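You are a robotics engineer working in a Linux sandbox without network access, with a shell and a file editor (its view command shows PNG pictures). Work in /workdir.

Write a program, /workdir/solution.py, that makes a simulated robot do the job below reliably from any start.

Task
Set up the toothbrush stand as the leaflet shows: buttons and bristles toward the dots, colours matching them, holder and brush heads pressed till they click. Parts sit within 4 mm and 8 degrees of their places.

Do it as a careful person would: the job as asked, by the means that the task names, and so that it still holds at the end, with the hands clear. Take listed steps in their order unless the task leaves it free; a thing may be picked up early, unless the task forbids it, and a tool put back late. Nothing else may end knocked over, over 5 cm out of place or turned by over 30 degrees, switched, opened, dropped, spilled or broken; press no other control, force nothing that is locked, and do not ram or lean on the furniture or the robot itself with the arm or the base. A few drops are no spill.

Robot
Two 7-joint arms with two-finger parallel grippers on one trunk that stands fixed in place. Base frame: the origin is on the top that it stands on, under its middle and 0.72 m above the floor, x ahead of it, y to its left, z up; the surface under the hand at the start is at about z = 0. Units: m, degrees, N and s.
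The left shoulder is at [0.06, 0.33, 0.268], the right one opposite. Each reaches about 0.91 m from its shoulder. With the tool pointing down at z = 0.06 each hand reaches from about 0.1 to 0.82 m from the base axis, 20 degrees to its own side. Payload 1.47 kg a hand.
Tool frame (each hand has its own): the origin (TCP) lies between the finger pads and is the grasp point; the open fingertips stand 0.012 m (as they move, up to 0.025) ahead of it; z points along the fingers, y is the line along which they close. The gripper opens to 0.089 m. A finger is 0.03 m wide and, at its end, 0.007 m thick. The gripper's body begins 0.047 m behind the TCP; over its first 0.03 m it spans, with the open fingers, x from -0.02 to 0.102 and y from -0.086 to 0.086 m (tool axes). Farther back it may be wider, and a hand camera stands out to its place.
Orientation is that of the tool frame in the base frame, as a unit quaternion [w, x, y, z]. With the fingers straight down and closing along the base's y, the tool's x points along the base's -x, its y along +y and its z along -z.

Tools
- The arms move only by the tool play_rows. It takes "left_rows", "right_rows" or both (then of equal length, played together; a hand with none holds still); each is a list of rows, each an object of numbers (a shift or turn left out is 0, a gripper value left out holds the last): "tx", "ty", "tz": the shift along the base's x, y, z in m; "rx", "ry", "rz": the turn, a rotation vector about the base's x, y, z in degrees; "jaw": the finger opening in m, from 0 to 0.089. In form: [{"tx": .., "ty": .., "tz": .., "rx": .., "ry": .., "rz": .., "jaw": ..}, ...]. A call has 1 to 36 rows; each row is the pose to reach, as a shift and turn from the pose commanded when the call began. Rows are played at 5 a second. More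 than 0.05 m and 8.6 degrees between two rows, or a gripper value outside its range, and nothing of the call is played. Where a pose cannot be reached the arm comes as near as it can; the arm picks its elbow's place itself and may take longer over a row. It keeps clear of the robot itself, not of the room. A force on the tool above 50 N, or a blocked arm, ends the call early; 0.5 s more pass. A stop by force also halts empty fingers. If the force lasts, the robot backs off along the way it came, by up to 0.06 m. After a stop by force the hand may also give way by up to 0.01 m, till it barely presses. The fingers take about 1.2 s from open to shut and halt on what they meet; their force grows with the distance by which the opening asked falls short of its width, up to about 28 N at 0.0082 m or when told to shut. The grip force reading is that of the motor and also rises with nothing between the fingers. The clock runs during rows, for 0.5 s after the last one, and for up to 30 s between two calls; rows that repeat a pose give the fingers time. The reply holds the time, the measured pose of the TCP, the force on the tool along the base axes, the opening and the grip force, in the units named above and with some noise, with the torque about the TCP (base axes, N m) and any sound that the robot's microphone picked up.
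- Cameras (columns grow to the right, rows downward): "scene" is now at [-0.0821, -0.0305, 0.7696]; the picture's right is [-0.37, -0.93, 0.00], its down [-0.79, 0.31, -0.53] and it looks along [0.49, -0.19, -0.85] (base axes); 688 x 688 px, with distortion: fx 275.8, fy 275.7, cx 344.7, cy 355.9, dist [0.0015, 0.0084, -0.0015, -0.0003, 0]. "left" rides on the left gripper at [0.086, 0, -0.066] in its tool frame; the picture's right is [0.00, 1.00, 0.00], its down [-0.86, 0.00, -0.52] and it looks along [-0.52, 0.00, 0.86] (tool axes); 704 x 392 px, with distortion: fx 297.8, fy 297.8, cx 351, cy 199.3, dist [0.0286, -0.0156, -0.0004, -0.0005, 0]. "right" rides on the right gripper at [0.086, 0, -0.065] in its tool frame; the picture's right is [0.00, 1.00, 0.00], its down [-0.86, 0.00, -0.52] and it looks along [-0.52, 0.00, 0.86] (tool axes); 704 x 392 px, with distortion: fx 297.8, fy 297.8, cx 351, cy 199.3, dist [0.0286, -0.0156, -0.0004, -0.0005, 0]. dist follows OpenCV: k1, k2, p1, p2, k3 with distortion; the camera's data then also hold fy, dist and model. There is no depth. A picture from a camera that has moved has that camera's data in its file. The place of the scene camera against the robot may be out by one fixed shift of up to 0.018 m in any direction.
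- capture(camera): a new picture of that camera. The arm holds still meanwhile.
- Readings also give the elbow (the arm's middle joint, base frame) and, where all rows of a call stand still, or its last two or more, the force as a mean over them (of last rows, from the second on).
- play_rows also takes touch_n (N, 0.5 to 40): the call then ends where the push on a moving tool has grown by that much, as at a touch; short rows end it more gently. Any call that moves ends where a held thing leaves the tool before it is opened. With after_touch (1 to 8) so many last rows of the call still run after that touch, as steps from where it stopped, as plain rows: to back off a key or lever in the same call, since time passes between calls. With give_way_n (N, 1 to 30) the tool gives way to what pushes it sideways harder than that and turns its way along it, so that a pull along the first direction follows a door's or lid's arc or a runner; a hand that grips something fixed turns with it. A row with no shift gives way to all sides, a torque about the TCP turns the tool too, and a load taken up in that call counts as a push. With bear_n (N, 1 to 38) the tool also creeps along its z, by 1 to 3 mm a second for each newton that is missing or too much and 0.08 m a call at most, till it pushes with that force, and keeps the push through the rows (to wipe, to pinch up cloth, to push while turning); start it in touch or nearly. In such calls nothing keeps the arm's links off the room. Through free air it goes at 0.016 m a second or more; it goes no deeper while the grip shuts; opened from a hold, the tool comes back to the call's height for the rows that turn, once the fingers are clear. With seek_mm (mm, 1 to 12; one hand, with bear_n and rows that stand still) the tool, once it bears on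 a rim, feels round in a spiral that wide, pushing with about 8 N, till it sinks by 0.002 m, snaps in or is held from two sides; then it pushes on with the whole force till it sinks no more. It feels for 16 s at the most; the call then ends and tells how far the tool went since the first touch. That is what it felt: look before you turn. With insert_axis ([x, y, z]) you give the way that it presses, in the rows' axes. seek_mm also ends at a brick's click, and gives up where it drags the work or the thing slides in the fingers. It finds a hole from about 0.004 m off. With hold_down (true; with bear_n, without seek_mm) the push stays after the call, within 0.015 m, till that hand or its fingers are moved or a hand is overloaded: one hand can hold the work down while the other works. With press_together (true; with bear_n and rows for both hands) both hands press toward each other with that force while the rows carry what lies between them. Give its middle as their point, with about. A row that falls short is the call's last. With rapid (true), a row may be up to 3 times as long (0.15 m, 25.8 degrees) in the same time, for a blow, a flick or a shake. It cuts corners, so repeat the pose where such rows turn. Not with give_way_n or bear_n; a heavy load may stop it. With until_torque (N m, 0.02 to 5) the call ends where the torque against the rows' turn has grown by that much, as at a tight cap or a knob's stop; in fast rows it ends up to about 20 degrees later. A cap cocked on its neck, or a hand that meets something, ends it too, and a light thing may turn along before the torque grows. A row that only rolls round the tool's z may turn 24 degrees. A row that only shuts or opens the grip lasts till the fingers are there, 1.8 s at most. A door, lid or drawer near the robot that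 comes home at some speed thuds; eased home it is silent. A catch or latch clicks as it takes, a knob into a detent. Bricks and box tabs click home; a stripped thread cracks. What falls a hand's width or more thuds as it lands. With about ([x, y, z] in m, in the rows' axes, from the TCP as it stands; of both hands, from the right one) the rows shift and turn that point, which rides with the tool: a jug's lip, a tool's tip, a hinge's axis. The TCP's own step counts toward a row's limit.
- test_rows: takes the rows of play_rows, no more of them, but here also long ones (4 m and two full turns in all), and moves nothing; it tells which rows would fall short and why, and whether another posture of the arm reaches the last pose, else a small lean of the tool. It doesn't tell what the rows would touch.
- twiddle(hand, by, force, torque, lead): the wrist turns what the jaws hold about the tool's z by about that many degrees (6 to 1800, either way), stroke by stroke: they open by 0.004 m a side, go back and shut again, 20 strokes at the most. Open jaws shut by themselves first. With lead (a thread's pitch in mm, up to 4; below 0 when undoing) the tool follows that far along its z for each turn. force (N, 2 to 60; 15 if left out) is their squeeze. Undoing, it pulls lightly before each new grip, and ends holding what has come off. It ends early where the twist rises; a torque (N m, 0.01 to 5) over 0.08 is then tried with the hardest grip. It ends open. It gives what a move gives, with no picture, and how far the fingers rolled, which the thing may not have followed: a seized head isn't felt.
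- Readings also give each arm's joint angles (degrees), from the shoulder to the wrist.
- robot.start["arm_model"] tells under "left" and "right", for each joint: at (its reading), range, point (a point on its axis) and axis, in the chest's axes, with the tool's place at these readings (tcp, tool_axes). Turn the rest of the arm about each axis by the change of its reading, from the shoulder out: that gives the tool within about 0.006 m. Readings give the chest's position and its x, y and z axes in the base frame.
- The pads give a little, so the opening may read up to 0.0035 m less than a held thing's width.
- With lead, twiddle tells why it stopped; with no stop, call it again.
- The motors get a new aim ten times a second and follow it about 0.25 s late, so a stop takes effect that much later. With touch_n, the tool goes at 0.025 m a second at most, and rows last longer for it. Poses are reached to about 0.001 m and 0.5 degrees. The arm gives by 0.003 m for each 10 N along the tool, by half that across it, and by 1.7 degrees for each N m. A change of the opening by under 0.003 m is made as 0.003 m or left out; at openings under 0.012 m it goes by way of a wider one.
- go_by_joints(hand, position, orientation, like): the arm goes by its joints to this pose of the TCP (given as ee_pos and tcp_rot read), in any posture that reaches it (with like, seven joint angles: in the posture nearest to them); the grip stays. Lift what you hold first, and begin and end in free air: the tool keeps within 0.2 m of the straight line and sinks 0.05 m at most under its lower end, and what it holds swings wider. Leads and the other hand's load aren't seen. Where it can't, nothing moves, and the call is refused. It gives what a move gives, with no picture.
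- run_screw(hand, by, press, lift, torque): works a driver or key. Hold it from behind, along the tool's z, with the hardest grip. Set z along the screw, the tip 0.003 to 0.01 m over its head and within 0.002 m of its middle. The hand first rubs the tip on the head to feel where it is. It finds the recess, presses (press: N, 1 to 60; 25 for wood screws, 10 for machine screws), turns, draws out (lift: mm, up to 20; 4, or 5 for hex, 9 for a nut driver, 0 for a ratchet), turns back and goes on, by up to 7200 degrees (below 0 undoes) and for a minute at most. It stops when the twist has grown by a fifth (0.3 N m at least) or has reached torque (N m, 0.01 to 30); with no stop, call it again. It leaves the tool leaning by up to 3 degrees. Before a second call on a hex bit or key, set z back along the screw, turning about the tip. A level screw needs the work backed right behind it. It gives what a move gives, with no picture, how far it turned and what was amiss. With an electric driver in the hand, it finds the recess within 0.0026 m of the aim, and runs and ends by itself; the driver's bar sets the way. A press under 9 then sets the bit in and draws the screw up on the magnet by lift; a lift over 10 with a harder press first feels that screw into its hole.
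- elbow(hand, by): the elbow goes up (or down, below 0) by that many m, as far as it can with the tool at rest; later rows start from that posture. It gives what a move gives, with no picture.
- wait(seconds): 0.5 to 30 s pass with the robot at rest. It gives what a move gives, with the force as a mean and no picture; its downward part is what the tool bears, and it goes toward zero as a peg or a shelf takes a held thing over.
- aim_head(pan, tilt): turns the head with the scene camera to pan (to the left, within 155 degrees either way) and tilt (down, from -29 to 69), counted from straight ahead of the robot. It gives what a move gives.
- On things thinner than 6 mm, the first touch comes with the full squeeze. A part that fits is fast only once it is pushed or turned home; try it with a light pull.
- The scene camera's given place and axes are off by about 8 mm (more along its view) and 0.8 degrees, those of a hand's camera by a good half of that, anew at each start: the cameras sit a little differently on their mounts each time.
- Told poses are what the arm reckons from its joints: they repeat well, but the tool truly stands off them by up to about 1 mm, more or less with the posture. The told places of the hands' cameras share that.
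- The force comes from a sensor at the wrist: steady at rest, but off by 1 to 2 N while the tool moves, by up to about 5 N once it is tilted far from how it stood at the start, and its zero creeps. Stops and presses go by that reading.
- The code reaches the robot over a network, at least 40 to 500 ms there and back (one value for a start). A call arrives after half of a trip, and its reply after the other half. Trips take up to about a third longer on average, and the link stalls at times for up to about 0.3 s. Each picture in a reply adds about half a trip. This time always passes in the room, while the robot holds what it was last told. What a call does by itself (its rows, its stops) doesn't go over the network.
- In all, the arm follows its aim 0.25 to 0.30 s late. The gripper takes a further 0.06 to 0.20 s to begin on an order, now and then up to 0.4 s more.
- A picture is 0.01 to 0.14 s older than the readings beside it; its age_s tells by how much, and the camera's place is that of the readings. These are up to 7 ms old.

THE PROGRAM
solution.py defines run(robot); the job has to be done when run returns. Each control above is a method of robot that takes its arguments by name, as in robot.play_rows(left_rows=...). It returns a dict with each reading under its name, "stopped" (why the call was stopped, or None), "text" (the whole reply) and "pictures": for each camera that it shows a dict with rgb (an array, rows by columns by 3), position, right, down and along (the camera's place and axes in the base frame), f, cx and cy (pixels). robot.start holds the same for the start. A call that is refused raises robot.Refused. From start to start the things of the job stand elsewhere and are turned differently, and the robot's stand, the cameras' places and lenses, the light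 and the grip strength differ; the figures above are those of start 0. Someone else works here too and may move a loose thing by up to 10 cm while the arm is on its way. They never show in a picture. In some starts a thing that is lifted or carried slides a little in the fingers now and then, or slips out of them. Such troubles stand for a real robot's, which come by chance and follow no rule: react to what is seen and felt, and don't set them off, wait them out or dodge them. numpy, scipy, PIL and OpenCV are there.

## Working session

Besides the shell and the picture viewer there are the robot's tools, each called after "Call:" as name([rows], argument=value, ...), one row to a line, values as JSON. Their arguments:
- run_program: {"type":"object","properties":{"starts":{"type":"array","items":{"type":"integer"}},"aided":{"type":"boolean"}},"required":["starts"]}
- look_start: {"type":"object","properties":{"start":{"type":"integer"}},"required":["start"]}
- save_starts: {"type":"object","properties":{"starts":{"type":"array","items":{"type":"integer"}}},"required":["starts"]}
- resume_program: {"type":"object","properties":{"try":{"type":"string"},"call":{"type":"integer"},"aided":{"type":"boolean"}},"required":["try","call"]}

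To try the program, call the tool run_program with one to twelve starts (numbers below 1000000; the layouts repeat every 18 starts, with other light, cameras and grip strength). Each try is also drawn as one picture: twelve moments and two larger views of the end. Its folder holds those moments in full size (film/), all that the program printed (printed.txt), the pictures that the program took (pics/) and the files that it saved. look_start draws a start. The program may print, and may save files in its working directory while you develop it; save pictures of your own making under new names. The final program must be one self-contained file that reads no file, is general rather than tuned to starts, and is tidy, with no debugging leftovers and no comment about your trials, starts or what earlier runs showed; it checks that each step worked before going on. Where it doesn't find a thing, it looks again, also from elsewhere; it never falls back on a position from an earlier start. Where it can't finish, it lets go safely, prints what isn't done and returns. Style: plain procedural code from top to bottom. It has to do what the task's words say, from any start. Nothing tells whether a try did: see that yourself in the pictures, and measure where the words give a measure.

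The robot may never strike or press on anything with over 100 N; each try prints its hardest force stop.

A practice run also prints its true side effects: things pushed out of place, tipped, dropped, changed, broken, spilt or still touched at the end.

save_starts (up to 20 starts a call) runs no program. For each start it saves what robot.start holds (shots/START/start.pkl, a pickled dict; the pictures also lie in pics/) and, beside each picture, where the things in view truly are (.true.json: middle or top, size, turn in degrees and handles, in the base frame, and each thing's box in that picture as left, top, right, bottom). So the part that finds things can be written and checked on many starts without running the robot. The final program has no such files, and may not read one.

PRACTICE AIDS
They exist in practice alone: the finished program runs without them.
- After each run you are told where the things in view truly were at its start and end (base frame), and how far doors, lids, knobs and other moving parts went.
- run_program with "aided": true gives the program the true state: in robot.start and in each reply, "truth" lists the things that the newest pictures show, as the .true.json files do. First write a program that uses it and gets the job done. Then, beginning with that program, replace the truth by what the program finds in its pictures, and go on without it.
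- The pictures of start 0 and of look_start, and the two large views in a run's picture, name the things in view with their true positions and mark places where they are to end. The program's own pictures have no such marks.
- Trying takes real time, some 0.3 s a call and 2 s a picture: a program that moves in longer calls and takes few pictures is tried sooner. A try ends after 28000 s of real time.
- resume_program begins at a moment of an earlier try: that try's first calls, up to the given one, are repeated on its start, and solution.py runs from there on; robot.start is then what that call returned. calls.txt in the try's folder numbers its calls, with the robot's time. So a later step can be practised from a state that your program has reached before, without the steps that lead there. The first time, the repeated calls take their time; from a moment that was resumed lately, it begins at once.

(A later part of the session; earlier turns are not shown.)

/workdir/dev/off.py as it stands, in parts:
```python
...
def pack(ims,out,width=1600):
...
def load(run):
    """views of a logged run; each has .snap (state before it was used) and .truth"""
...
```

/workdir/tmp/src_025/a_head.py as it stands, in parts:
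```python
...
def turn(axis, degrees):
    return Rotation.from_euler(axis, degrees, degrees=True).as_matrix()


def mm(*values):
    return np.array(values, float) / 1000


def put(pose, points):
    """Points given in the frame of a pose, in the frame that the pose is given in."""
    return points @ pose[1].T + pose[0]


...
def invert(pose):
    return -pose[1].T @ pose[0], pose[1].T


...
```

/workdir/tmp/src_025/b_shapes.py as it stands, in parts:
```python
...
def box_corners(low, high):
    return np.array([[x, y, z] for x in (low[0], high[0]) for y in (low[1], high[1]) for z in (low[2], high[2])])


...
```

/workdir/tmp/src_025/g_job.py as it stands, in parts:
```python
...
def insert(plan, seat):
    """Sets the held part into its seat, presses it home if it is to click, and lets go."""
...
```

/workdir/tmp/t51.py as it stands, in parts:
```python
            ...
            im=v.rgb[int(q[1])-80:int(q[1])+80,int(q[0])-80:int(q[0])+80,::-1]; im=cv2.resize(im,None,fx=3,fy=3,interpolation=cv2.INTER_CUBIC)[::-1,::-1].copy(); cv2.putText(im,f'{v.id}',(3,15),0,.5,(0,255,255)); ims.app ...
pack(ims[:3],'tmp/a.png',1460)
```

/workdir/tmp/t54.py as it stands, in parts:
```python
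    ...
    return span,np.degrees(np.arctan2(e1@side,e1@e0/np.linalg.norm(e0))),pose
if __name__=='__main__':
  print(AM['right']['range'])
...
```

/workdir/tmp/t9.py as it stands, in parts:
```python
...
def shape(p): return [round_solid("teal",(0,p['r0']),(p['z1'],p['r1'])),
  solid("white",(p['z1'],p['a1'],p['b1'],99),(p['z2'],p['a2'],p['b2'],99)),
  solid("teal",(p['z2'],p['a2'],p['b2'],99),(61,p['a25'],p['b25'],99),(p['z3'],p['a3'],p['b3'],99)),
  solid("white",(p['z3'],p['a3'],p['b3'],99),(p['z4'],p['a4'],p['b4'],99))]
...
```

Call:
run_program(starts=[120,121,122,123,124,125,126,129,131,133,134,136])

```text
start 120: the program ran to its end; ended at 2029 s after 1129 calls; force stops 0; side effects: none; picture: runs/025_start120/film.png
truly, at the start (base frame, m): toothbrush base middle [0.262, -0.37, 0.013], turned -46.0 degrees; toothbrush handle middle [0.485, -0.368, 0.07], turned -66.0 degrees; colour ring middle [0.342, -0.263, 0.004], turned 123.0 degrees; bristle cover middle [0.124, -0.265, 0.013], turned 110.0 degrees; toothbrush handle middle [0.437, -0.439, 0.07], turned -69.0 degrees; colour ring middle [0.376, -0.082, 0.004], turned -51.0 degrees; bristle cover middle [0.44, -0.224, 0.013], turned -41.0 degrees; toothbrush handle middle [0.643, -0.387, 0.07], turned -66.0 degrees; colour ring middle [0.372, -0.324, 0.004], turned 124.0 degrees; bristle cover middle [0.204, -0.125, 0.013], turned 45.0 degrees; toothbrush handle middle [0.634, -0.509, 0.07], turned -23.0 degrees; colour ring middle [0.364, 0.095, 0.004], turned -78.0 degrees; bristle cover middle [0.279, -0.195, 0.013], turned 157.0 degrees; tooth tumbler middle [0.535, -0.468, 0.038], turned 21.0 degrees; mint paste tube middle [0.459, -0.302, 0.056], turned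 -72.0 degrees; sand timer middle [0.565, -0.312, 0.038], turned 133.0 degrees
truly, at the end (base frame, m): toothbrush base middle [0.262, -0.37, 0.013], turned -46.0 degrees; toothbrush handle middle [0.182, -0.328, 0.078], turned -48.0 degrees; colour ring middle [0.182, -0.327, 0.127], turned 111.0 degrees; bristle cover middle [0.179, -0.331, 0.188], turned -46.0 degrees; toothbrush handle middle [0.262, -0.41, 0.078], turned -47.0 degrees; colour ring middle [0.222, -0.369, 0.127], turned -106.0 degrees; bristle cover middle [0.219, -0.371, 0.188], turned -46.0 degrees; toothbrush handle middle [0.303, -0.452, 0.078], turned -45.0 degrees; colour ring middle [0.261, -0.409, 0.127], turned 102.0 degrees; bristle cover middle [0.26, -0.413, 0.188], turned -46.0 degrees; toothbrush handle middle [0.222, -0.369, 0.078], turned -48.0 degrees; colour ring middle [0.303, -0.452, 0.127], turned -165.0 degrees; bristle cover middle [0.301, -0.455, 0.188], turned 134.0 degrees; tooth tumbler middle [0.229, -0.292, 0.054], turned 25.0 degrees; mint paste tube middle [0.303, -0.368, 0.082], turned -46.0 degrees; sand timer middle [0.339, -0.404, 0.058], turned 120.0 degrees
the right hand was stopped on its way
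the right hand was stopped on its way
the fingers did not get down to the blue cover
the right hand was stopped on its way
the right hand was stopped on its way
the blue ring is not where it was
the right hand was stopped on its way
The toothbrush stand is set up.

start 121: the program ran to its end; ended at 1435 s after 895 calls; force stops 0; side effects: none; picture: runs/025_start121/film.png
truly, at the start (base frame, m): toothbrush base middle [0.3, -0.195, 0.013], turned -45.0 degrees; toothbrush handle middle [0.444, -0.306, 0.07], turned -36.0 degrees; colour ring middle [0.214, -0.257, 0.004], turned -57.0 degrees; bristle cover middle [0.25, 0.157, 0.013], turned -137.0 degrees; toothbrush handle middle [0.543, -0.309, 0.07], turned -72.0 degrees; colour ring middle [0.073, -0.148, 0.004], turned 171.0 degrees; bristle cover middle [0.281, -0.041, 0.013], turned -112.0 degrees; toothbrush handle middle [0.513, -0.401, 0.07], turned -64.0 degrees; colour ring middle [0.109, 0.229, 0.004], turned -78.0 degrees; bristle cover middle [0.034, 0.109, 0.013], turned -25.0 degrees; toothbrush handle middle [0.513, -0.484, 0.07], turned -25.0 degrees; colour ring middle [0.124, -0.018, 0.012], turned -169.0 degrees; bristle cover middle [0.133, -0.195, 0.013], turned 5.0 degrees; tooth tumbler middle [0.274, -0.365, 0.038], turned -117.0 degrees; mint paste tube middle [0.589, -0.441, 0.056], turned 164.0 degrees; sand timer middle [0.604, -0.313, 0.038], turned 46.0 degrees
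truly, at the end (base frame, m): toothbrush base middle [0.3, -0.195, 0.013], turned -44.0 degrees; toothbrush handle middle [0.301, -0.236, 0.078], turned -44.0 degrees; colour ring middle [0.218, -0.155, 0.127], turned 32.0 degrees; bristle cover middle [0.216, -0.156, 0.188], turned 136.0 degrees; toothbrush handle middle [0.218, -0.154, 0.078], turned -45.0 degrees; colour ring middle [0.26, -0.195, 0.127], turned 117.0 degrees; bristle cover middle [0.257, -0.197, 0.188], turned 136.0 degrees; toothbrush handle middle [0.259, -0.195, 0.078], turned -44.0 degrees; bristle cover middle [0.299, -0.239, 0.188], turned 136.0 degrees; toothbrush handle middle [0.342, -0.276, 0.078], turned -45.0 degrees; colour ring middle [0.343, -0.276, 0.127], turned 102.0 degrees; bristle cover middle [0.34, -0.277, 0.188], turned -45.0 degrees; tooth tumbler middle [0.266, -0.118, 0.054], turned -58.0 degrees; mint paste tube middle [0.341, -0.193, 0.082], turned 135.0 degrees; sand timer middle [0.377, -0.228, 0.058], turned 60.0 degrees; toothbrush head middle [0.258, -0.196, 0.165], turned -44.0 degrees
the fingers did not get down to the red cover
The toothbrush stand is set up.

start 122: the program ran to its end; ended at 1196 s after 799 calls; force stops 0; side effects: none; picture: runs/025_start122/film.png
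truly, at the start (base frame, m): toothbrush base middle [0.368, -0.261, 0.013], turned -40.0 degrees; toothbrush handle middle [0.477, -0.405, 0.07], turned -28.0 degrees; colour ring middle [0.11, -0.102, 0.004], turned 125.0 degrees; bristle cover middle [0.464, -0.17, 0.013], turned 159.0 degrees; toothbrush handle middle [0.526, -0.484, 0.07], turned -89.0 degrees; colour ring middle [0.17, -0.144, 0.004], turned -120.0 degrees; bristle cover middle [0.274, -0.318, 0.013], turned 129.0 degrees; toothbrush handle middle [0.592, -0.439, 0.07], turned -20.0 degrees; colour ring middle [0.295, 0.03, 0.004], turned -177.0 degrees; bristle cover middle [0.018, -0.094, 0.013], turned 136.0 degrees; toothbrush handle middle [0.466, -0.51, 0.07], turned -12.0 degrees; colour ring middle [0.229, 0.06, 0.004], turned -124.0 degrees; bristle cover middle [0.172, 0.114, 0.013], turned 11.0 degrees; tooth tumbler middle [0.543, -0.349, 0.038], turned -59.0 degrees; mint paste tube middle [0.673, -0.527, 0.056], turned 139.0 degrees; sand timer middle [0.681, -0.441, 0.038], turned 104.0 degrees
truly, at the end (base frame, m): toothbrush base middle [0.368, -0.261, 0.013], turned -40.0 degrees; toothbrush handle middle [0.328, -0.264, 0.078], turned -36.0 degrees; colour ring middle [0.284, -0.227, 0.127], turned 74.0 degrees; bristle cover middle [0.282, -0.229, 0.188], turned 140.0 degrees; toothbrush handle middle [0.284, -0.227, 0.078], turned -41.0 degrees; colour ring middle [0.328, -0.264, 0.127], turned -162.0 degrees; bristle cover middle [0.326, -0.267, 0.188], turned 142.0 degrees; toothbrush handle middle [0.372, -0.301, 0.078], turned -41.0 degrees; colour ring middle [0.372, -0.302, 0.127], turned 137.0 degrees; bristle cover middle [0.37, -0.304, 0.188], turned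 140.0 degrees; toothbrush handle middle [0.416, -0.338, 0.078], turned -41.0 degrees; colour ring middle [0.415, -0.338, 0.127], turned 163.0 degrees; bristle cover middle [0.414, -0.341, 0.188], turned -40.0 degrees; tooth tumbler middle [0.329, -0.187, 0.054], turned -25.0 degrees; mint paste tube middle [0.41, -0.255, 0.082], turned 140.0 degrees; sand timer middle [0.448, -0.288, 0.058], turned 122.0 degrees
the holder slipped out of the fingers
the blue ring is not where it was
The toothbrush stand is set up.

start 123: the program ran to its end; ended at 1444 s after 835 calls; force stops 0; side effects: none; picture: runs/025_start123/film.png
truly, at the start (base frame, m): toothbrush base middle [0.382, -0.268, 0.013], turned -43.0 degrees; toothbrush handle middle [0.542, -0.358, 0.07], turned -56.0 degrees; colour ring middle [0.119, 0.066, 0.004], turned 50.0 degrees; bristle cover middle [0.208, -0.261, 0.013], turned -174.0 degrees; toothbrush handle middle [0.601, -0.384, 0.07], turned -70.0 degrees; colour ring middle [0.141, -0.235, 0.004], turned -114.0 degrees; bristle cover middle [0.318, 0.079, 0.013], turned -106.0 degrees; toothbrush handle middle [0.571, -0.422, 0.07], turned -54.0 degrees; colour ring middle [0.118, -0.005, 0.012], turned 76.0 degrees; bristle cover middle [0.077, -0.072, 0.013], turned 44.0 degrees; toothbrush handle middle [0.652, -0.499, 0.07], turned -41.0 degrees; colour ring middle [-0.007, -0.16, 0.004], turned -54.0 degrees; bristle cover middle [0.438, -0.183, 0.013], turned -11.0 degrees; tooth tumbler middle [0.515, -0.452, 0.038], turned -136.0 degrees; mint paste tube middle [0.359, -0.576, 0.056], turned -154.0 degrees; sand timer middle [0.625, -0.533, 0.038], turned -29.0 degrees
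truly, at the end (base frame, m): toothbrush base middle [0.382, -0.268, 0.013], turned -43.0 degrees; toothbrush handle middle [0.343, -0.269, 0.078], turned -43.0 degrees; colour ring middle [0.301, -0.229, 0.127], turned 1.0 degrees; bristle cover middle [0.298, -0.231, 0.188], turned 137.0 degrees; toothbrush handle middle [0.3, -0.229, 0.078], turned -43.0 degrees; colour ring middle [0.343, -0.269, 0.127], turned -163.0 degrees; bristle cover middle [0.34, -0.271, 0.188], turned 137.0 degrees; toothbrush handle middle [0.385, -0.308, 0.078], turned -45.0 degrees; colour ring middle [0.384, -0.308, 0.127], turned 10.0 degrees; bristle cover middle [0.383, -0.31, 0.188], turned 137.0 degrees; toothbrush handle middle [0.427, -0.348, 0.078], turned -44.0 degrees; colour ring middle [0.428, -0.348, 0.127], turned -105.0 degrees; bristle cover middle [0.424, -0.35, 0.188], turned -43.0 degrees; tooth tumbler middle [0.347, -0.191, 0.054], turned -42.0 degrees; mint paste tube middle [0.425, -0.264, 0.082], turned 136.0 degrees; sand timer middle [0.461, -0.298, 0.058], turned -14.0 degrees
the right hand was stopped on its way
The toothbrush stand is set up.

start 124: the program ran to its end; ended at 1440 s after 743 calls; force stops 0; side effects: none; picture: runs/025_start124/film.png
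truly, at the start (base frame, m): toothbrush base middle [0.315, 0.357, 0.013], turned -131.0 degrees; toothbrush handle middle [0.301, 0.079, 0.07], turned -95.0 degrees; colour ring middle [0.446, 0.285, 0.004], turned -43.0 degrees; bristle cover middle [0.674, 0.358, 0.013], turned 133.0 degrees; toothbrush handle middle [0.234, 0.183, 0.07], turned -170.0 degrees; colour ring middle [0.404, 0.506, 0.004], turned -100.0 degrees; bristle cover middle [0.541, 0.286, 0.013], turned 150.0 degrees; toothbrush handle middle [0.145, 0.067, 0.07], turned -138.0 degrees; colour ring middle [0.496, 0.34, 0.004], turned -109.0 degrees; bristle cover middle [0.579, 0.539, 0.013], turned -28.0 degrees; toothbrush handle middle [0.206, 0.106, 0.07], turned -113.0 degrees; colour ring middle [0.741, 0.373, 0.004], turned -172.0 degrees; bristle cover middle [0.596, 0.603, 0.013], turned -82.0 degrees; tooth tumbler middle [0.357, 0.129, 0.038], turned -73.0 degrees; mint paste tube middle [0.214, -0.094, 0.056], turned 13.0 degrees; toothbrush head middle [0.682, 0.467, 0.042], turned -133.0 degrees
truly, at the end (base frame, m): toothbrush base middle [0.315, 0.357, 0.013], turned -131.0 degrees; toothbrush handle middle [0.237, 0.31, 0.078], turned -132.0 degrees; colour ring middle [0.351, 0.441, 0.127], turned -22.0 degrees; bristle cover middle [0.349, 0.444, 0.188], turned -131.0 degrees; toothbrush handle middle [0.352, 0.441, 0.078], turned -131.0 degrees; colour ring middle [0.312, 0.397, 0.127], turned -118.0 degrees; bristle cover middle [0.311, 0.399, 0.188], turned 49.0 degrees; toothbrush handle middle [0.313, 0.397, 0.078], turned -133.0 degrees; colour ring middle [0.276, 0.354, 0.127], turned -94.0 degrees; bristle cover middle [0.273, 0.356, 0.188], turned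 -131.0 degrees; toothbrush handle middle [0.275, 0.354, 0.078], turned -133.0 degrees; colour ring middle [0.238, 0.311, 0.127], turned 174.0 degrees; bristle cover middle [0.234, 0.313, 0.188], turned -130.0 degrees; tooth tumbler middle [0.39, 0.396, 0.054], turned -26.0 degrees; mint paste tube middle [0.32, 0.317, 0.082], turned 48.0 degrees; sand timer middle [0.288, 0.278, 0.058], turned -118.0 degrees
The toothbrush stand is set up.

start 125: the program ran to its end; ended at 1151 s after 731 calls; force stops 0; side effects: none; picture: runs/025_start125/film.png
truly, at the start (base frame, m): toothbrush base middle [0.378, 0.272, 0.013], turned -131.0 degrees; toothbrush handle middle [0.277, 0.123, 0.07], turned -123.0 degrees; colour ring middle [0.603, 0.585, 0.004], turned 154.0 degrees; bristle cover middle [0.402, 0.58, 0.013], turned 133.0 degrees; toothbrush handle middle [0.247, 0.029, 0.07], turned -144.0 degrees; colour ring middle [0.55, 0.275, 0.004], turned 39.0 degrees; toothbrush handle middle [0.078, 0.106, 0.07], turned -167.0 degrees; colour ring middle [0.292, 0.366, 0.004], turned -44.0 degrees; bristle cover middle [0.486, 0.611, 0.013], turned 34.0 degrees; toothbrush handle middle [0.184, 0.039, 0.07], turned -175.0 degrees; colour ring middle [0.437, 0.444, 0.004], turned 174.0 degrees; bristle cover middle [0.439, 0.536, 0.013], turned 6.0 degrees; tooth tumbler middle [0.333, 0.053, 0.038], turned -124.0 degrees; mint paste tube middle [0.221, -0.057, 0.056], turned 106.0 degrees; sand timer middle [0.107, -0.108, 0.038], turned -167.0 degrees; toothbrush head middle [0.663, 0.467, 0.042], turned -135.0 degrees
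truly, at the end (base frame, m): toothbrush base middle [0.378, 0.272, 0.013], turned -131.0 degrees; toothbrush handle middle [0.299, 0.225, 0.078], turned -131.0 degrees; colour ring middle [0.414, 0.356, 0.127], turned 134.0 degrees; bristle cover middle [0.412, 0.358, 0.188], turned 49.0 degrees; toothbrush handle middle [0.414, 0.356, 0.078], turned -132.0 degrees; colour ring middle [0.376, 0.312, 0.127], turned 39.0 degrees; bristle cover middle [0.374, 0.315, 0.188], turned 49.0 degrees; toothbrush handle middle [0.337, 0.269, 0.078], turned -134.0 degrees; colour ring middle [0.337, 0.268, 0.127], turned -61.0 degrees; bristle cover middle [0.335, 0.271, 0.188], turned 49.0 degrees; toothbrush handle middle [0.376, 0.312, 0.078], turned -131.0 degrees; colour ring middle [0.3, 0.225, 0.127], turned 134.0 degrees; bristle cover middle [0.297, 0.227, 0.188], turned -131.0 degrees; tooth tumbler middle [0.453, 0.31, 0.054], turned -89.0 degrees; mint paste tube middle [0.382, 0.23, 0.082], turned -132.0 degrees; sand timer middle [0.35, 0.192, 0.058], turned -114.0 degrees
The toothbrush stand is set up.

start 126: the program ran to its end; ended at 1514 s after 815 calls; force stops 0; side effects: none; picture: runs/025_start126/film.png
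truly, at the start (base frame, m): toothbrush base middle [0.264, -0.261, 0.013], turned 45.0 degrees; toothbrush handle middle [0.425, -0.28, 0.07], turned -43.0 degrees; colour ring middle [0.128, -0.12, 0.004], turned -154.0 degrees; bristle cover middle [0.342, 0.106, 0.013], turned -66.0 degrees; toothbrush handle middle [0.418, -0.448, 0.07], turned -51.0 degrees; colour ring middle [0.075, -0.146, 0.004], turned 169.0 degrees; bristle cover middle [0.409, -0.14, 0.013], turned -44.0 degrees; toothbrush handle middle [0.64, -0.343, 0.07], turned -13.0 degrees; colour ring middle [0.173, -0.152, 0.004], turned -30.0 degrees; bristle cover middle [0.142, 0.115, 0.013], turned 174.0 degrees; toothbrush handle middle [0.608, -0.434, 0.07], turned -40.0 degrees; colour ring middle [0.356, -0.083, 0.004], turned -17.0 degrees; bristle cover middle [0.49, -0.197, 0.013], turned 122.0 degrees; tooth tumbler middle [0.5, -0.342, 0.038], turned 130.0 degrees; mint paste tube middle [0.701, -0.389, 0.056], turned -174.0 degrees; sand timer middle [0.347, -0.525, 0.038], turned 142.0 degrees
truly, at the end (base frame, m): toothbrush base middle [0.264, -0.261, 0.013], turned 45.0 degrees; toothbrush handle middle [0.345, -0.22, 0.078], turned 46.0 degrees; colour ring middle [0.223, -0.342, 0.127], turned 132.0 degrees; bristle cover middle [0.226, -0.345, 0.188], turned -135.0 degrees; toothbrush handle middle [0.305, -0.26, 0.078], turned 43.0 degrees; colour ring middle [0.264, -0.302, 0.127], turned 120.0 degrees; bristle cover middle [0.267, -0.305, 0.188], turned 45.0 degrees; toothbrush handle middle [0.264, -0.301, 0.078], turned 46.0 degrees; colour ring middle [0.305, -0.26, 0.127], turned -72.0 degrees; bristle cover middle [0.308, -0.264, 0.188], turned 45.0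 degrees; toothbrush handle middle [0.224, -0.343, 0.078], turned 45.0 degrees; colour ring middle [0.345, -0.22, 0.127], turned -28.0 degrees; bristle cover middle [0.348, -0.222, 0.188], turned -135.0 degrees; tooth tumbler middle [0.188, -0.294, 0.054], turned 162.0 degrees; mint paste tube middle [0.262, -0.219, 0.082], turned -135.0 degrees; sand timer middle [0.298, -0.184, 0.058], turned -157.0 degrees
The toothbrush stand is set up.

start 129: the program ran to its end; ended at 1538 s after 929 calls; force stops 0; side effects: none; picture: runs/025_start129/film.png
truly, at the start (base frame, m): toothbrush base middle [0.345, -0.308, 0.013], turned 136.0 degrees; toothbrush handle middle [0.162, -0.212, 0.07], turned 118.0 degrees; colour ring middle [0.505, -0.231, 0.004], turned 66.0 degrees; bristle cover middle [0.629, -0.632, 0.013], turned -25.0 degrees; toothbrush handle middle [0.219, -0.159, 0.07], turned 138.0 degrees; colour ring middle [0.488, -0.185, 0.004], turned -19.0 degrees; toothbrush handle middle [0.125, -0.028, 0.07], turned 129.0 degrees; colour ring middle [0.383, -0.181, 0.004], turned -67.0 degrees; bristle cover middle [0.596, -0.279, 0.013], turned 75.0 degrees; toothbrush handle middle [0.139, 0.042, 0.07], turned 98.0 degrees; colour ring middle [0.665, -0.598, 0.004], turned -154.0 degrees; bristle cover middle [0.622, -0.359, 0.013], turned 90.0 degrees; tooth tumbler middle [0.29, -0.017, 0.038], turned 111.0 degrees; mint paste tube middle [0.033, -0.129, 0.056], turned 68.0 degrees; sand timer middle [-0.093, -0.127, 0.038], turned 105.0 degrees; toothbrush head middle [0.533, -0.648, 0.042], turned 132.0 degrees
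truly, at the end (base frame, m): toothbrush base middle [0.345, -0.308, 0.013], turned 136.0 degrees; toothbrush handle middle [0.302, -0.228, 0.078], turned 136.0 degrees; colour ring middle [0.427, -0.348, 0.127], turned 50.0 degrees; bristle cover middle [0.43, -0.345, 0.188], turned -43.0 degrees; toothbrush handle middle [0.428, -0.348, 0.078], turned 136.0 degrees; colour ring middle [0.386, -0.308, 0.127], turned -36.0 degrees; bristle cover middle [0.389, -0.305, 0.188], turned -43.0 degrees; toothbrush handle middle [0.386, -0.308, 0.078], turned 136.0 degrees; colour ring middle [0.344, -0.268, 0.127], turned -83.0 degrees; bristle cover middle [0.346, -0.265, 0.188], turned 136.0 degrees; toothbrush handle middle [0.344, -0.268, 0.078], turned 135.0 degrees; colour ring middle [0.302, -0.228, 0.127], turned -103.0 degrees; bristle cover middle [0.305, -0.225, 0.188], turned 136.0 degrees; tooth tumbler middle [0.38, -0.384, 0.054], turned 54.0 degrees; mint paste tube middle [0.303, -0.311, 0.082], turned -44.0 degrees; sand timer middle [0.268, -0.276, 0.058], turned -109.0 degrees
there is no free way for the left hand
The toothbrush stand is set up.

start 131: the program ran to its end; ended at 1351 s after 860 calls; force stops 0; side effects: none; picture: runs/025_start131/film.png
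truly, at the start (base frame, m): toothbrush base middle [0.367, -0.283, 0.013], turned 137.0 degrees; toothbrush handle middle [0.478, -0.422, 0.07], turned -28.0 degrees; colour ring middle [0.36, 0.093, 0.004], turned -16.0 degrees; bristle cover middle [0.092, -0.25, 0.013], turned 166.0 degrees; toothbrush handle middle [0.434, -0.452, 0.07], turned -41.0 degrees; colour ring middle [0.09, 0.05, 0.004], turned 90.0 degrees; bristle cover middle [0.084, -0.109, 0.013], turned 123.0 degrees; toothbrush handle middle [0.546, -0.379, 0.07], turned -61.0 degrees; colour ring middle [0.29, -0.022, 0.004], turned 152.0 degrees; bristle cover middle [0.323, -0.38, 0.013], turned -93.0 degrees; toothbrush handle middle [0.581, -0.521, 0.07], turned -76.0 degrees; colour ring middle [0.218, -0.288, 0.004], turned 61.0 degrees; bristle cover middle [0.256, 0.035, 0.013], turned -75.0 degrees; tooth tumbler middle [0.794, -0.422, 0.038], turned -153.0 degrees; mint paste tube middle [0.691, -0.376, 0.056], turned 90.0 degrees; sand timer middle [0.44, -0.207, 0.038], turned 159.0 degrees
truly, at the end (base frame, m): toothbrush base middle [0.367, -0.283, 0.013], turned 137.0 degrees; toothbrush handle middle [0.45, -0.321, 0.078], turned 137.0 degrees; colour ring middle [0.45, -0.321, 0.127], turned -78.0 degrees; bristle cover middle [0.453, -0.319, 0.188], turned 138.0 degrees; toothbrush handle middle [0.407, -0.282, 0.078], turned 138.0 degrees; colour ring middle [0.407, -0.282, 0.127], turned 22.0 degrees; bristle cover middle [0.411, -0.279, 0.188], turned 137.0 degrees; toothbrush handle middle [0.365, -0.243, 0.078], turned 138.0 degrees; colour ring middle [0.365, -0.242, 0.127], turned 118.0 degrees; bristle cover middle [0.368, -0.24, 0.188], turned -42.0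 degrees; toothbrush handle middle [0.322, -0.203, 0.078], turned 136.0 degrees; colour ring middle [0.322, -0.203, 0.127], turned 64.0 degrees; bristle cover middle [0.325, -0.2, 0.188], turned -43.0 degrees; tooth tumbler middle [0.403, -0.359, 0.054], turned -155.0 degrees; mint paste tube middle [0.325, -0.286, 0.082], turned 136.0 degrees; sand timer middle [0.289, -0.252, 0.058], turned 166.0 degrees
the right hand was stopped on its way
The toothbrush stand is set up.

start 133: the program ran to its end; ended at 1454 s after 799 calls; force stops 0; side effects: none; picture: runs/025_start133/film.png
truly, at the start (base frame, m): toothbrush base middle [0.371, 0.265, 0.013], turned -135.0 degrees; toothbrush handle middle [0.168, 0.165, 0.07], turned -114.0 degrees; colour ring middle [0.437, 0.564, 0.004], turned 148.0 degrees; bristle cover middle [0.684, 0.308, 0.013], turned 25.0 degrees; toothbrush handle middle [0.259, 0.048, 0.07], turned -112.0 degrees; colour ring middle [0.713, 0.432, 0.004], turned 117.0 degrees; bristle cover middle [0.394, 0.548, 0.013], turned 151.0 degrees; toothbrush handle middle [0.233, 0.13, 0.07], turned -129.0 degrees; colour ring middle [0.206, 0.308, 0.004], turned -158.0 degrees; bristle cover middle [0.727, 0.382, 0.013], turned -112.0 degrees; toothbrush handle middle [0.155, 0.079, 0.07], turned -121.0 degrees; colour ring middle [0.774, 0.484, 0.004], turned 23.0 degrees; bristle cover middle [0.399, 0.128, 0.013], turned -41.0 degrees; tooth tumbler middle [0.226, -0.08, 0.038], turned -41.0 degrees; mint paste tube middle [0.095, 0.231, 0.056], turned -174.0 degrees; sand timer middle [0.3, -0.031, 0.038], turned 77.0 degrees
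truly, at the end (base frame, m): toothbrush base middle [0.371, 0.265, 0.013], turned -135.0 degrees; toothbrush handle middle [0.331, 0.265, 0.078], turned -133.0 degrees; colour ring middle [0.414, 0.347, 0.127], turned 118.0 degrees; bristle cover middle [0.411, 0.349, 0.188], turned -135.0 degrees; toothbrush handle middle [0.372, 0.306, 0.078], turned -135.0 degrees; colour ring middle [0.373, 0.305, 0.127], turned 101.0 degrees; bristle cover middle [0.37, 0.308, 0.188], turned 45.0 degrees; toothbrush handle middle [0.414, 0.346, 0.078], turned -136.0 degrees; colour ring middle [0.332, 0.265, 0.127], turned -175.0 degrees; bristle cover middle [0.329, 0.267, 0.188], turned -135.0 degrees; toothbrush handle middle [0.29, 0.224, 0.078], turned -135.0 degrees; colour ring middle [0.29, 0.224, 0.127], turned -6.0 degrees; bristle cover middle [0.288, 0.226, 0.188], turned -135.0 degrees; tooth tumbler middle [0.449, 0.299, 0.054], turned 19.0 degrees; mint paste tube middle [0.373, 0.223, 0.082], turned 44.0 degrees; sand timer middle [0.339, 0.188, 0.058], turned 104.0 degrees
the holder is not where it was
The toothbrush stand is set up.

start 134: the program ran to its end; ended at 1889 s after 962 calls; force stops 0; side effects: none; picture: runs/025_start134/film.png
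truly, at the start (base frame, m): toothbrush base middle [0.346, -0.31, 0.013], turned -147.0 degrees; toothbrush handle middle [0.573, -0.291, 0.07], turned -66.0 degrees; colour ring middle [0.149, -0.241, 0.004], turned -90.0 degrees; bristle cover middle [-0.032, -0.246, 0.013], turned -6.0 degrees; toothbrush handle middle [0.616, -0.349, 0.07], turned -76.0 degrees; colour ring middle [0.294, -0.159, 0.004], turned 89.0 degrees; bristle cover middle [0.342, 0.044, 0.013], turned -108.0 degrees; toothbrush handle middle [0.558, -0.419, 0.07], turned -50.0 degrees; colour ring middle [0.272, 0.166, 0.004], turned 41.0 degrees; bristle cover middle [0.061, -0.093, 0.013], turned 49.0 degrees; toothbrush handle middle [0.624, -0.527, 0.07], turned -26.0 degrees; colour ring middle [-0.041, -0.162, 0.004], turned 36.0 degrees; bristle cover middle [0.186, -0.183, 0.013], turned 29.0 degrees; tooth tumbler middle [0.714, -0.468, 0.038], turned -73.0 degrees; mint paste tube middle [0.38, -0.497, 0.056], turned 177.0 degrees; sand timer middle [0.443, -0.583, 0.038], turned -161.0 degrees
truly, at the end (base frame, m): toothbrush base middle [0.346, -0.31, 0.013], turned -147.0 degrees; toothbrush handle middle [0.355, -0.271, 0.078], turned -147.0 degrees; colour ring middle [0.404, -0.239, 0.127], turned -119.0 degrees; bristle cover middle [0.402, -0.236, 0.188], turned -147.0 degrees; toothbrush handle middle [0.404, -0.239, 0.078], turned -146.0 degrees; colour ring middle [0.355, -0.27, 0.127], turned 69.0 degrees; bristle cover middle [0.354, -0.267, 0.188], turned -147.0 degrees; toothbrush handle middle [0.258, -0.334, 0.078], turned -148.0 degrees; bristle cover middle [0.306, -0.3, 0.188], turned 33.0 degrees; toothbrush handle middle [0.307, -0.303, 0.078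], turned -147.0 degrees; colour ring middle [0.258, -0.334, 0.127], turned -155.0 degrees; bristle cover middle [0.256, -0.331, 0.188], turned 34.0 degrees; tooth tumbler middle [0.429, -0.293, 0.054], turned -51.0 degrees; mint paste tube middle [0.339, -0.352, 0.082], turned -148.0 degrees; sand timer middle [0.298, -0.379, 0.058], turned -139.0 degrees; toothbrush head middle [0.403, -0.238, 0.165], turned -147.0 degrees
The toothbrush stand is set up.

start 136: the program ran to its end; ended at 1860 s after 1008 calls; force stops 0; side effects: none; picture: runs/025_start136/film.png
truly, at the start (base frame, m): toothbrush base middle [0.385, 0.278, 0.013], turned -134.0 degrees; toothbrush handle middle [0.355, 0.078, 0.07], turned -125.0 degrees; colour ring middle [0.718, 0.317, 0.004], turned -175.0 degrees; bristle cover middle [0.508, 0.238, 0.013], turned -161.0 degrees; toothbrush handle middle [0.274, 0.126, 0.07], turned -148.0 degrees; colour ring middle [0.353, 0.429, 0.004], turned -119.0 degrees; bristle cover middle [0.321, 0.371, 0.013], turned -5.0 degrees; toothbrush handle middle [0.272, -0.045, 0.07], turned -153.0 degrees; colour ring middle [0.634, 0.344, 0.004], turned 0.0 degrees; bristle cover middle [0.524, 0.551, 0.013], turned 150.0 degrees; toothbrush handle middle [0.098, 0.033, 0.07], turned -126.0 degrees; colour ring middle [0.546, 0.452, 0.012], turned -90.0 degrees; bristle cover middle [0.214, 0.263, 0.013], turned 94.0 degrees; tooth tumbler middle [0.272, 0.413, 0.038], turned 141.0 degrees; mint paste tube middle [0.223, 0.073, 0.056], turned 24.0 degrees; toothbrush head middle [0.673, 0.491, 0.042], turned -145.0 degrees
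truly, at the end (base frame, m): toothbrush base middle [0.385, 0.278, 0.013], turned -134.0 degrees; toothbrush handle middle [0.386, 0.318, 0.078], turned -135.0 degrees; colour ring middle [0.427, 0.359, 0.127], turned -175.0 degrees; bristle cover middle [0.425, 0.361, 0.188], turned 45.0 degrees; toothbrush handle middle [0.305, 0.235, 0.078], turned -136.0 degrees; colour ring middle [0.386, 0.318, 0.127], turned -157.0 degrees; bristle cover middle [0.384, 0.32, 0.188], turned -135.0 degrees; toothbrush handle middle [0.427, 0.359, 0.078], turned -135.0 degrees; colour ring middle [0.346, 0.276, 0.127], turned -15.0 degrees; bristle cover middle [0.344, 0.279, 0.188], turned -135.0 degrees; toothbrush handle middle [0.346, 0.276, 0.078], turned -130.0 degrees; colour ring middle [0.305, 0.235, 0.127], turned -110.0 degrees; bristle cover middle [0.301, 0.237, 0.188], turned 46.0 degrees; tooth tumbler middle [0.462, 0.311, 0.054], turned 114.0 degrees; mint paste tube middle [0.388, 0.235, 0.082], turned 45.0 degrees; sand timer middle [0.354, 0.2, 0.058], turned 33.0 degrees
the fingers did not get down to the timer
the fingers did not get down to the timer
the left hand was stopped on its way
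The toothbrush stand is set up.
```

```bash
cd /workdir; ls runs/025_start120 runs/025_start120/film; python - <<'E'
from PIL import Image
print(Image.open('/workdir/runs/025_start120/film.png').size)
import glob
for f in sorted(glob.glob('/workdir/runs/025_start120/film/*')): print(f,Image.open(f).size)
E
head -5 runs/025_start120/calls.txt; grep -c . runs/025_start120/calls.txt; grep -v -E "play_rows|test_rows|capture|go_by" runs/025_start120/calls.txt | head; cat tmp/t53.py
```

```text
runs/025_start120:
calls.txt
film
film.png
pics
printed.txt
solution.py

runs/025_start120/film:
00_0s.png
01_54s.png
02_103s.png
03_190s.png
04_303s.png
05_470s.png
06_720s.png
07_896s.png
08_1103s.png
09_1359s.png
10_1684s.png
11_2029s.png
(1280, 1000)
/workdir/runs/025_start120/film/00_0s.png (640, 400)
/workdir/runs/025_start120/film/01_54s.png (640, 400)
/workdir/runs/025_start120/film/02_103s.png (640, 400)
/workdir/runs/025_start120/film/03_190s.png (640, 400)
/workdir/runs/025_start120/film/04_303s.png (640, 400)
/workdir/runs/025_start120/film/05_470s.png (640, 400)
/workdir/runs/025_start120/film/06_720s.png (640, 400)
/workdir/runs/025_start120/film/07_896s.png (640, 400)
/workdir/runs/025_start120/film/08_1103s.png (640, 400)
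/workdir/runs/025_start120/film/09_1359s.png (640, 400)
/workdir/runs/025_start120/film/10_1684s.png (640, 400)
/workdir/runs/025_start120/film/11_2029s.png (640, 400)
1 0.3 s test_rows
2 0.7 s test_rows
3 6.5 s play_rows
4 8.4 s play_rows
5 8.7 s test_rows
1129
import sys,json; sys.path.insert(0,'dev')
from off import *
run=sys.argv[1]; lo,hi=int(sys.argv[2]),int(sys.argv[3])
calls=[l.split() for l in open(f'runs/{run}/calls.txt')]
fs=sorted([f for f in glob.glob(f'runs/{run}/pics/*.json') if '/000_' not in f],key=lambda x:int(os.path.basename(x).split('_')[0]))
caps=[i for i,c in enumerate(calls) if c[3]=='capture']; prev=0
for i,f in zip(caps,fs):
    p=json.load(open(f)); h='left' if 'left' in os.path.basename(f) else 'right'
    ax=np.array([p['right'],p['down'],p['along']]).T; R=Rotation.from_matrix(ax@CAMERA[1].T).as_matrix(); pose=(np.array(p['position'])-R@CAMERA[0],R)
    s=''.join({'test_rows':'t','play_rows':'p','go_by_joints':'J'}.get(c[3],'') for c in calls[prev:i]); prev=i
    if lo<=i+1<=hi: print(i+1,calls[i][1][:-2],os.path.basename(f)[:-5].replace('ight','').replace('eft',''),(pose[0]*1000).round().astype(int),pol(h,pose),s)
```

View /workdir/runs/025_start120/film.png

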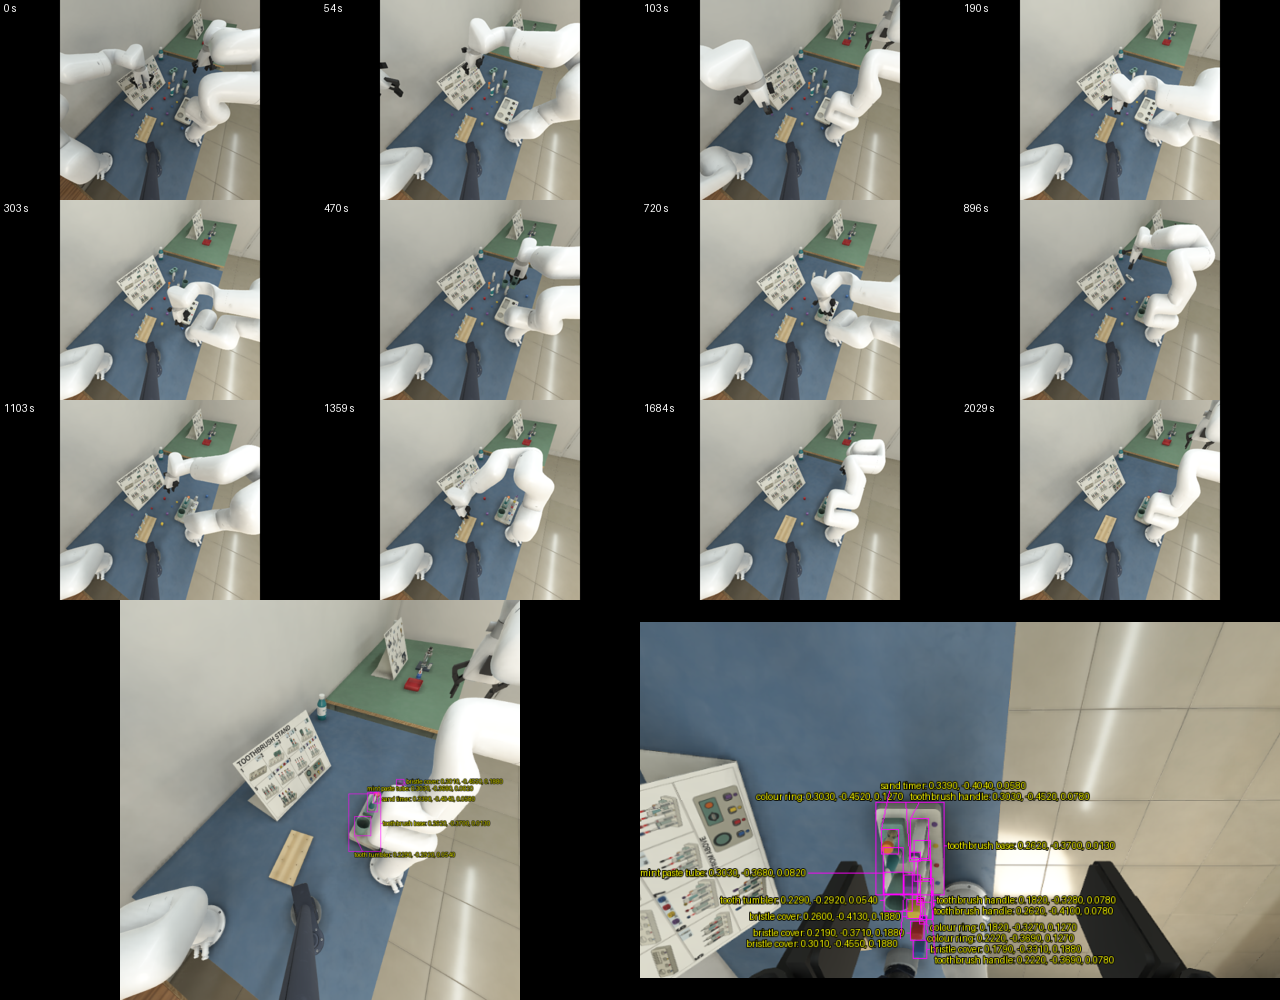

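```bash
cd /workdir; cat > tmp/t60.py <<'E'
import sys,json; sys.path.insert(0,'dev')
from off import *
B={120:(.262,-.37,-46),121:(.3,-.195,-44),122:(.368,-.261,-40),123:(.382,-.268,-43),124:(.315,.357,-131),125:(.378,.272,-131),126:(.264,-.261,45),129:(.345,-.308,136),131:(.367,-.283,137),133:(.371,.265,-135),134:(.346,-.31,-147),136:(.385,.278,-134)}
def montage(R,B,out):
  ims=[]
  for s,(x,y,yaw) in B.items():
    fs=sorted([f for f in glob.glob(f'runs/{R}_start{s}/pics/*.json') if '/000_' not in f],key=lambda x:int(os.path.basename(x).split('_')[0]))[-3:]
    pose=(np.array([x,y,0]),turn('z',yaw)); best=[]
    for f in fs:
        p=json.load(open(f)); eye=put(invert(pose),np.array(p['position'])); best.append((eye[1]/np.linalg.norm(eye),f,p))
    _,f,p=min(best,key=lambda b:b[0]); im=cv2.imread(f[:-5]+'.png')
    ax=np.array([p['right'],p['down'],p['along']]); c=put(pose,box_corners(mm(-125,-66,0),mm(125,66,26))); c=np.vstack([c,put(pose,np.array([mm(-90,-28,205),mm(90,-28,205)]))])
    l=(c-p['position'])@ax.T; uv=l[:,:2]/l[:,2:]*p['f']+[p['cx'],p['cy']]
    lo=np.maximum(uv.min(0)-12,0).astype(int); hi=(uv.max(0)+12).astype(int); cr=im[lo[1]:hi[1],lo[0]:hi[0]]
    k=min(396/cr.shape[1],380/cr.shape[0]); cr=cv2.resize(cr,None,fx=k,fy=k,interpolation=cv2.INTER_CUBIC); T=np.zeros((380,396,3),np.uint8); T[:cr.shape[0],:cr.shape[1]]=cr[:380,:396]
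    cv2.putText(T,str(s),(4,18),0,.6,(0,255,255),2); ims.append(T)
  pack(ims,out)
if __name__=='__main__': montage('025',B,'tmp/a.png')
E
python tmp/t60.py
```

```text
(no output)
```

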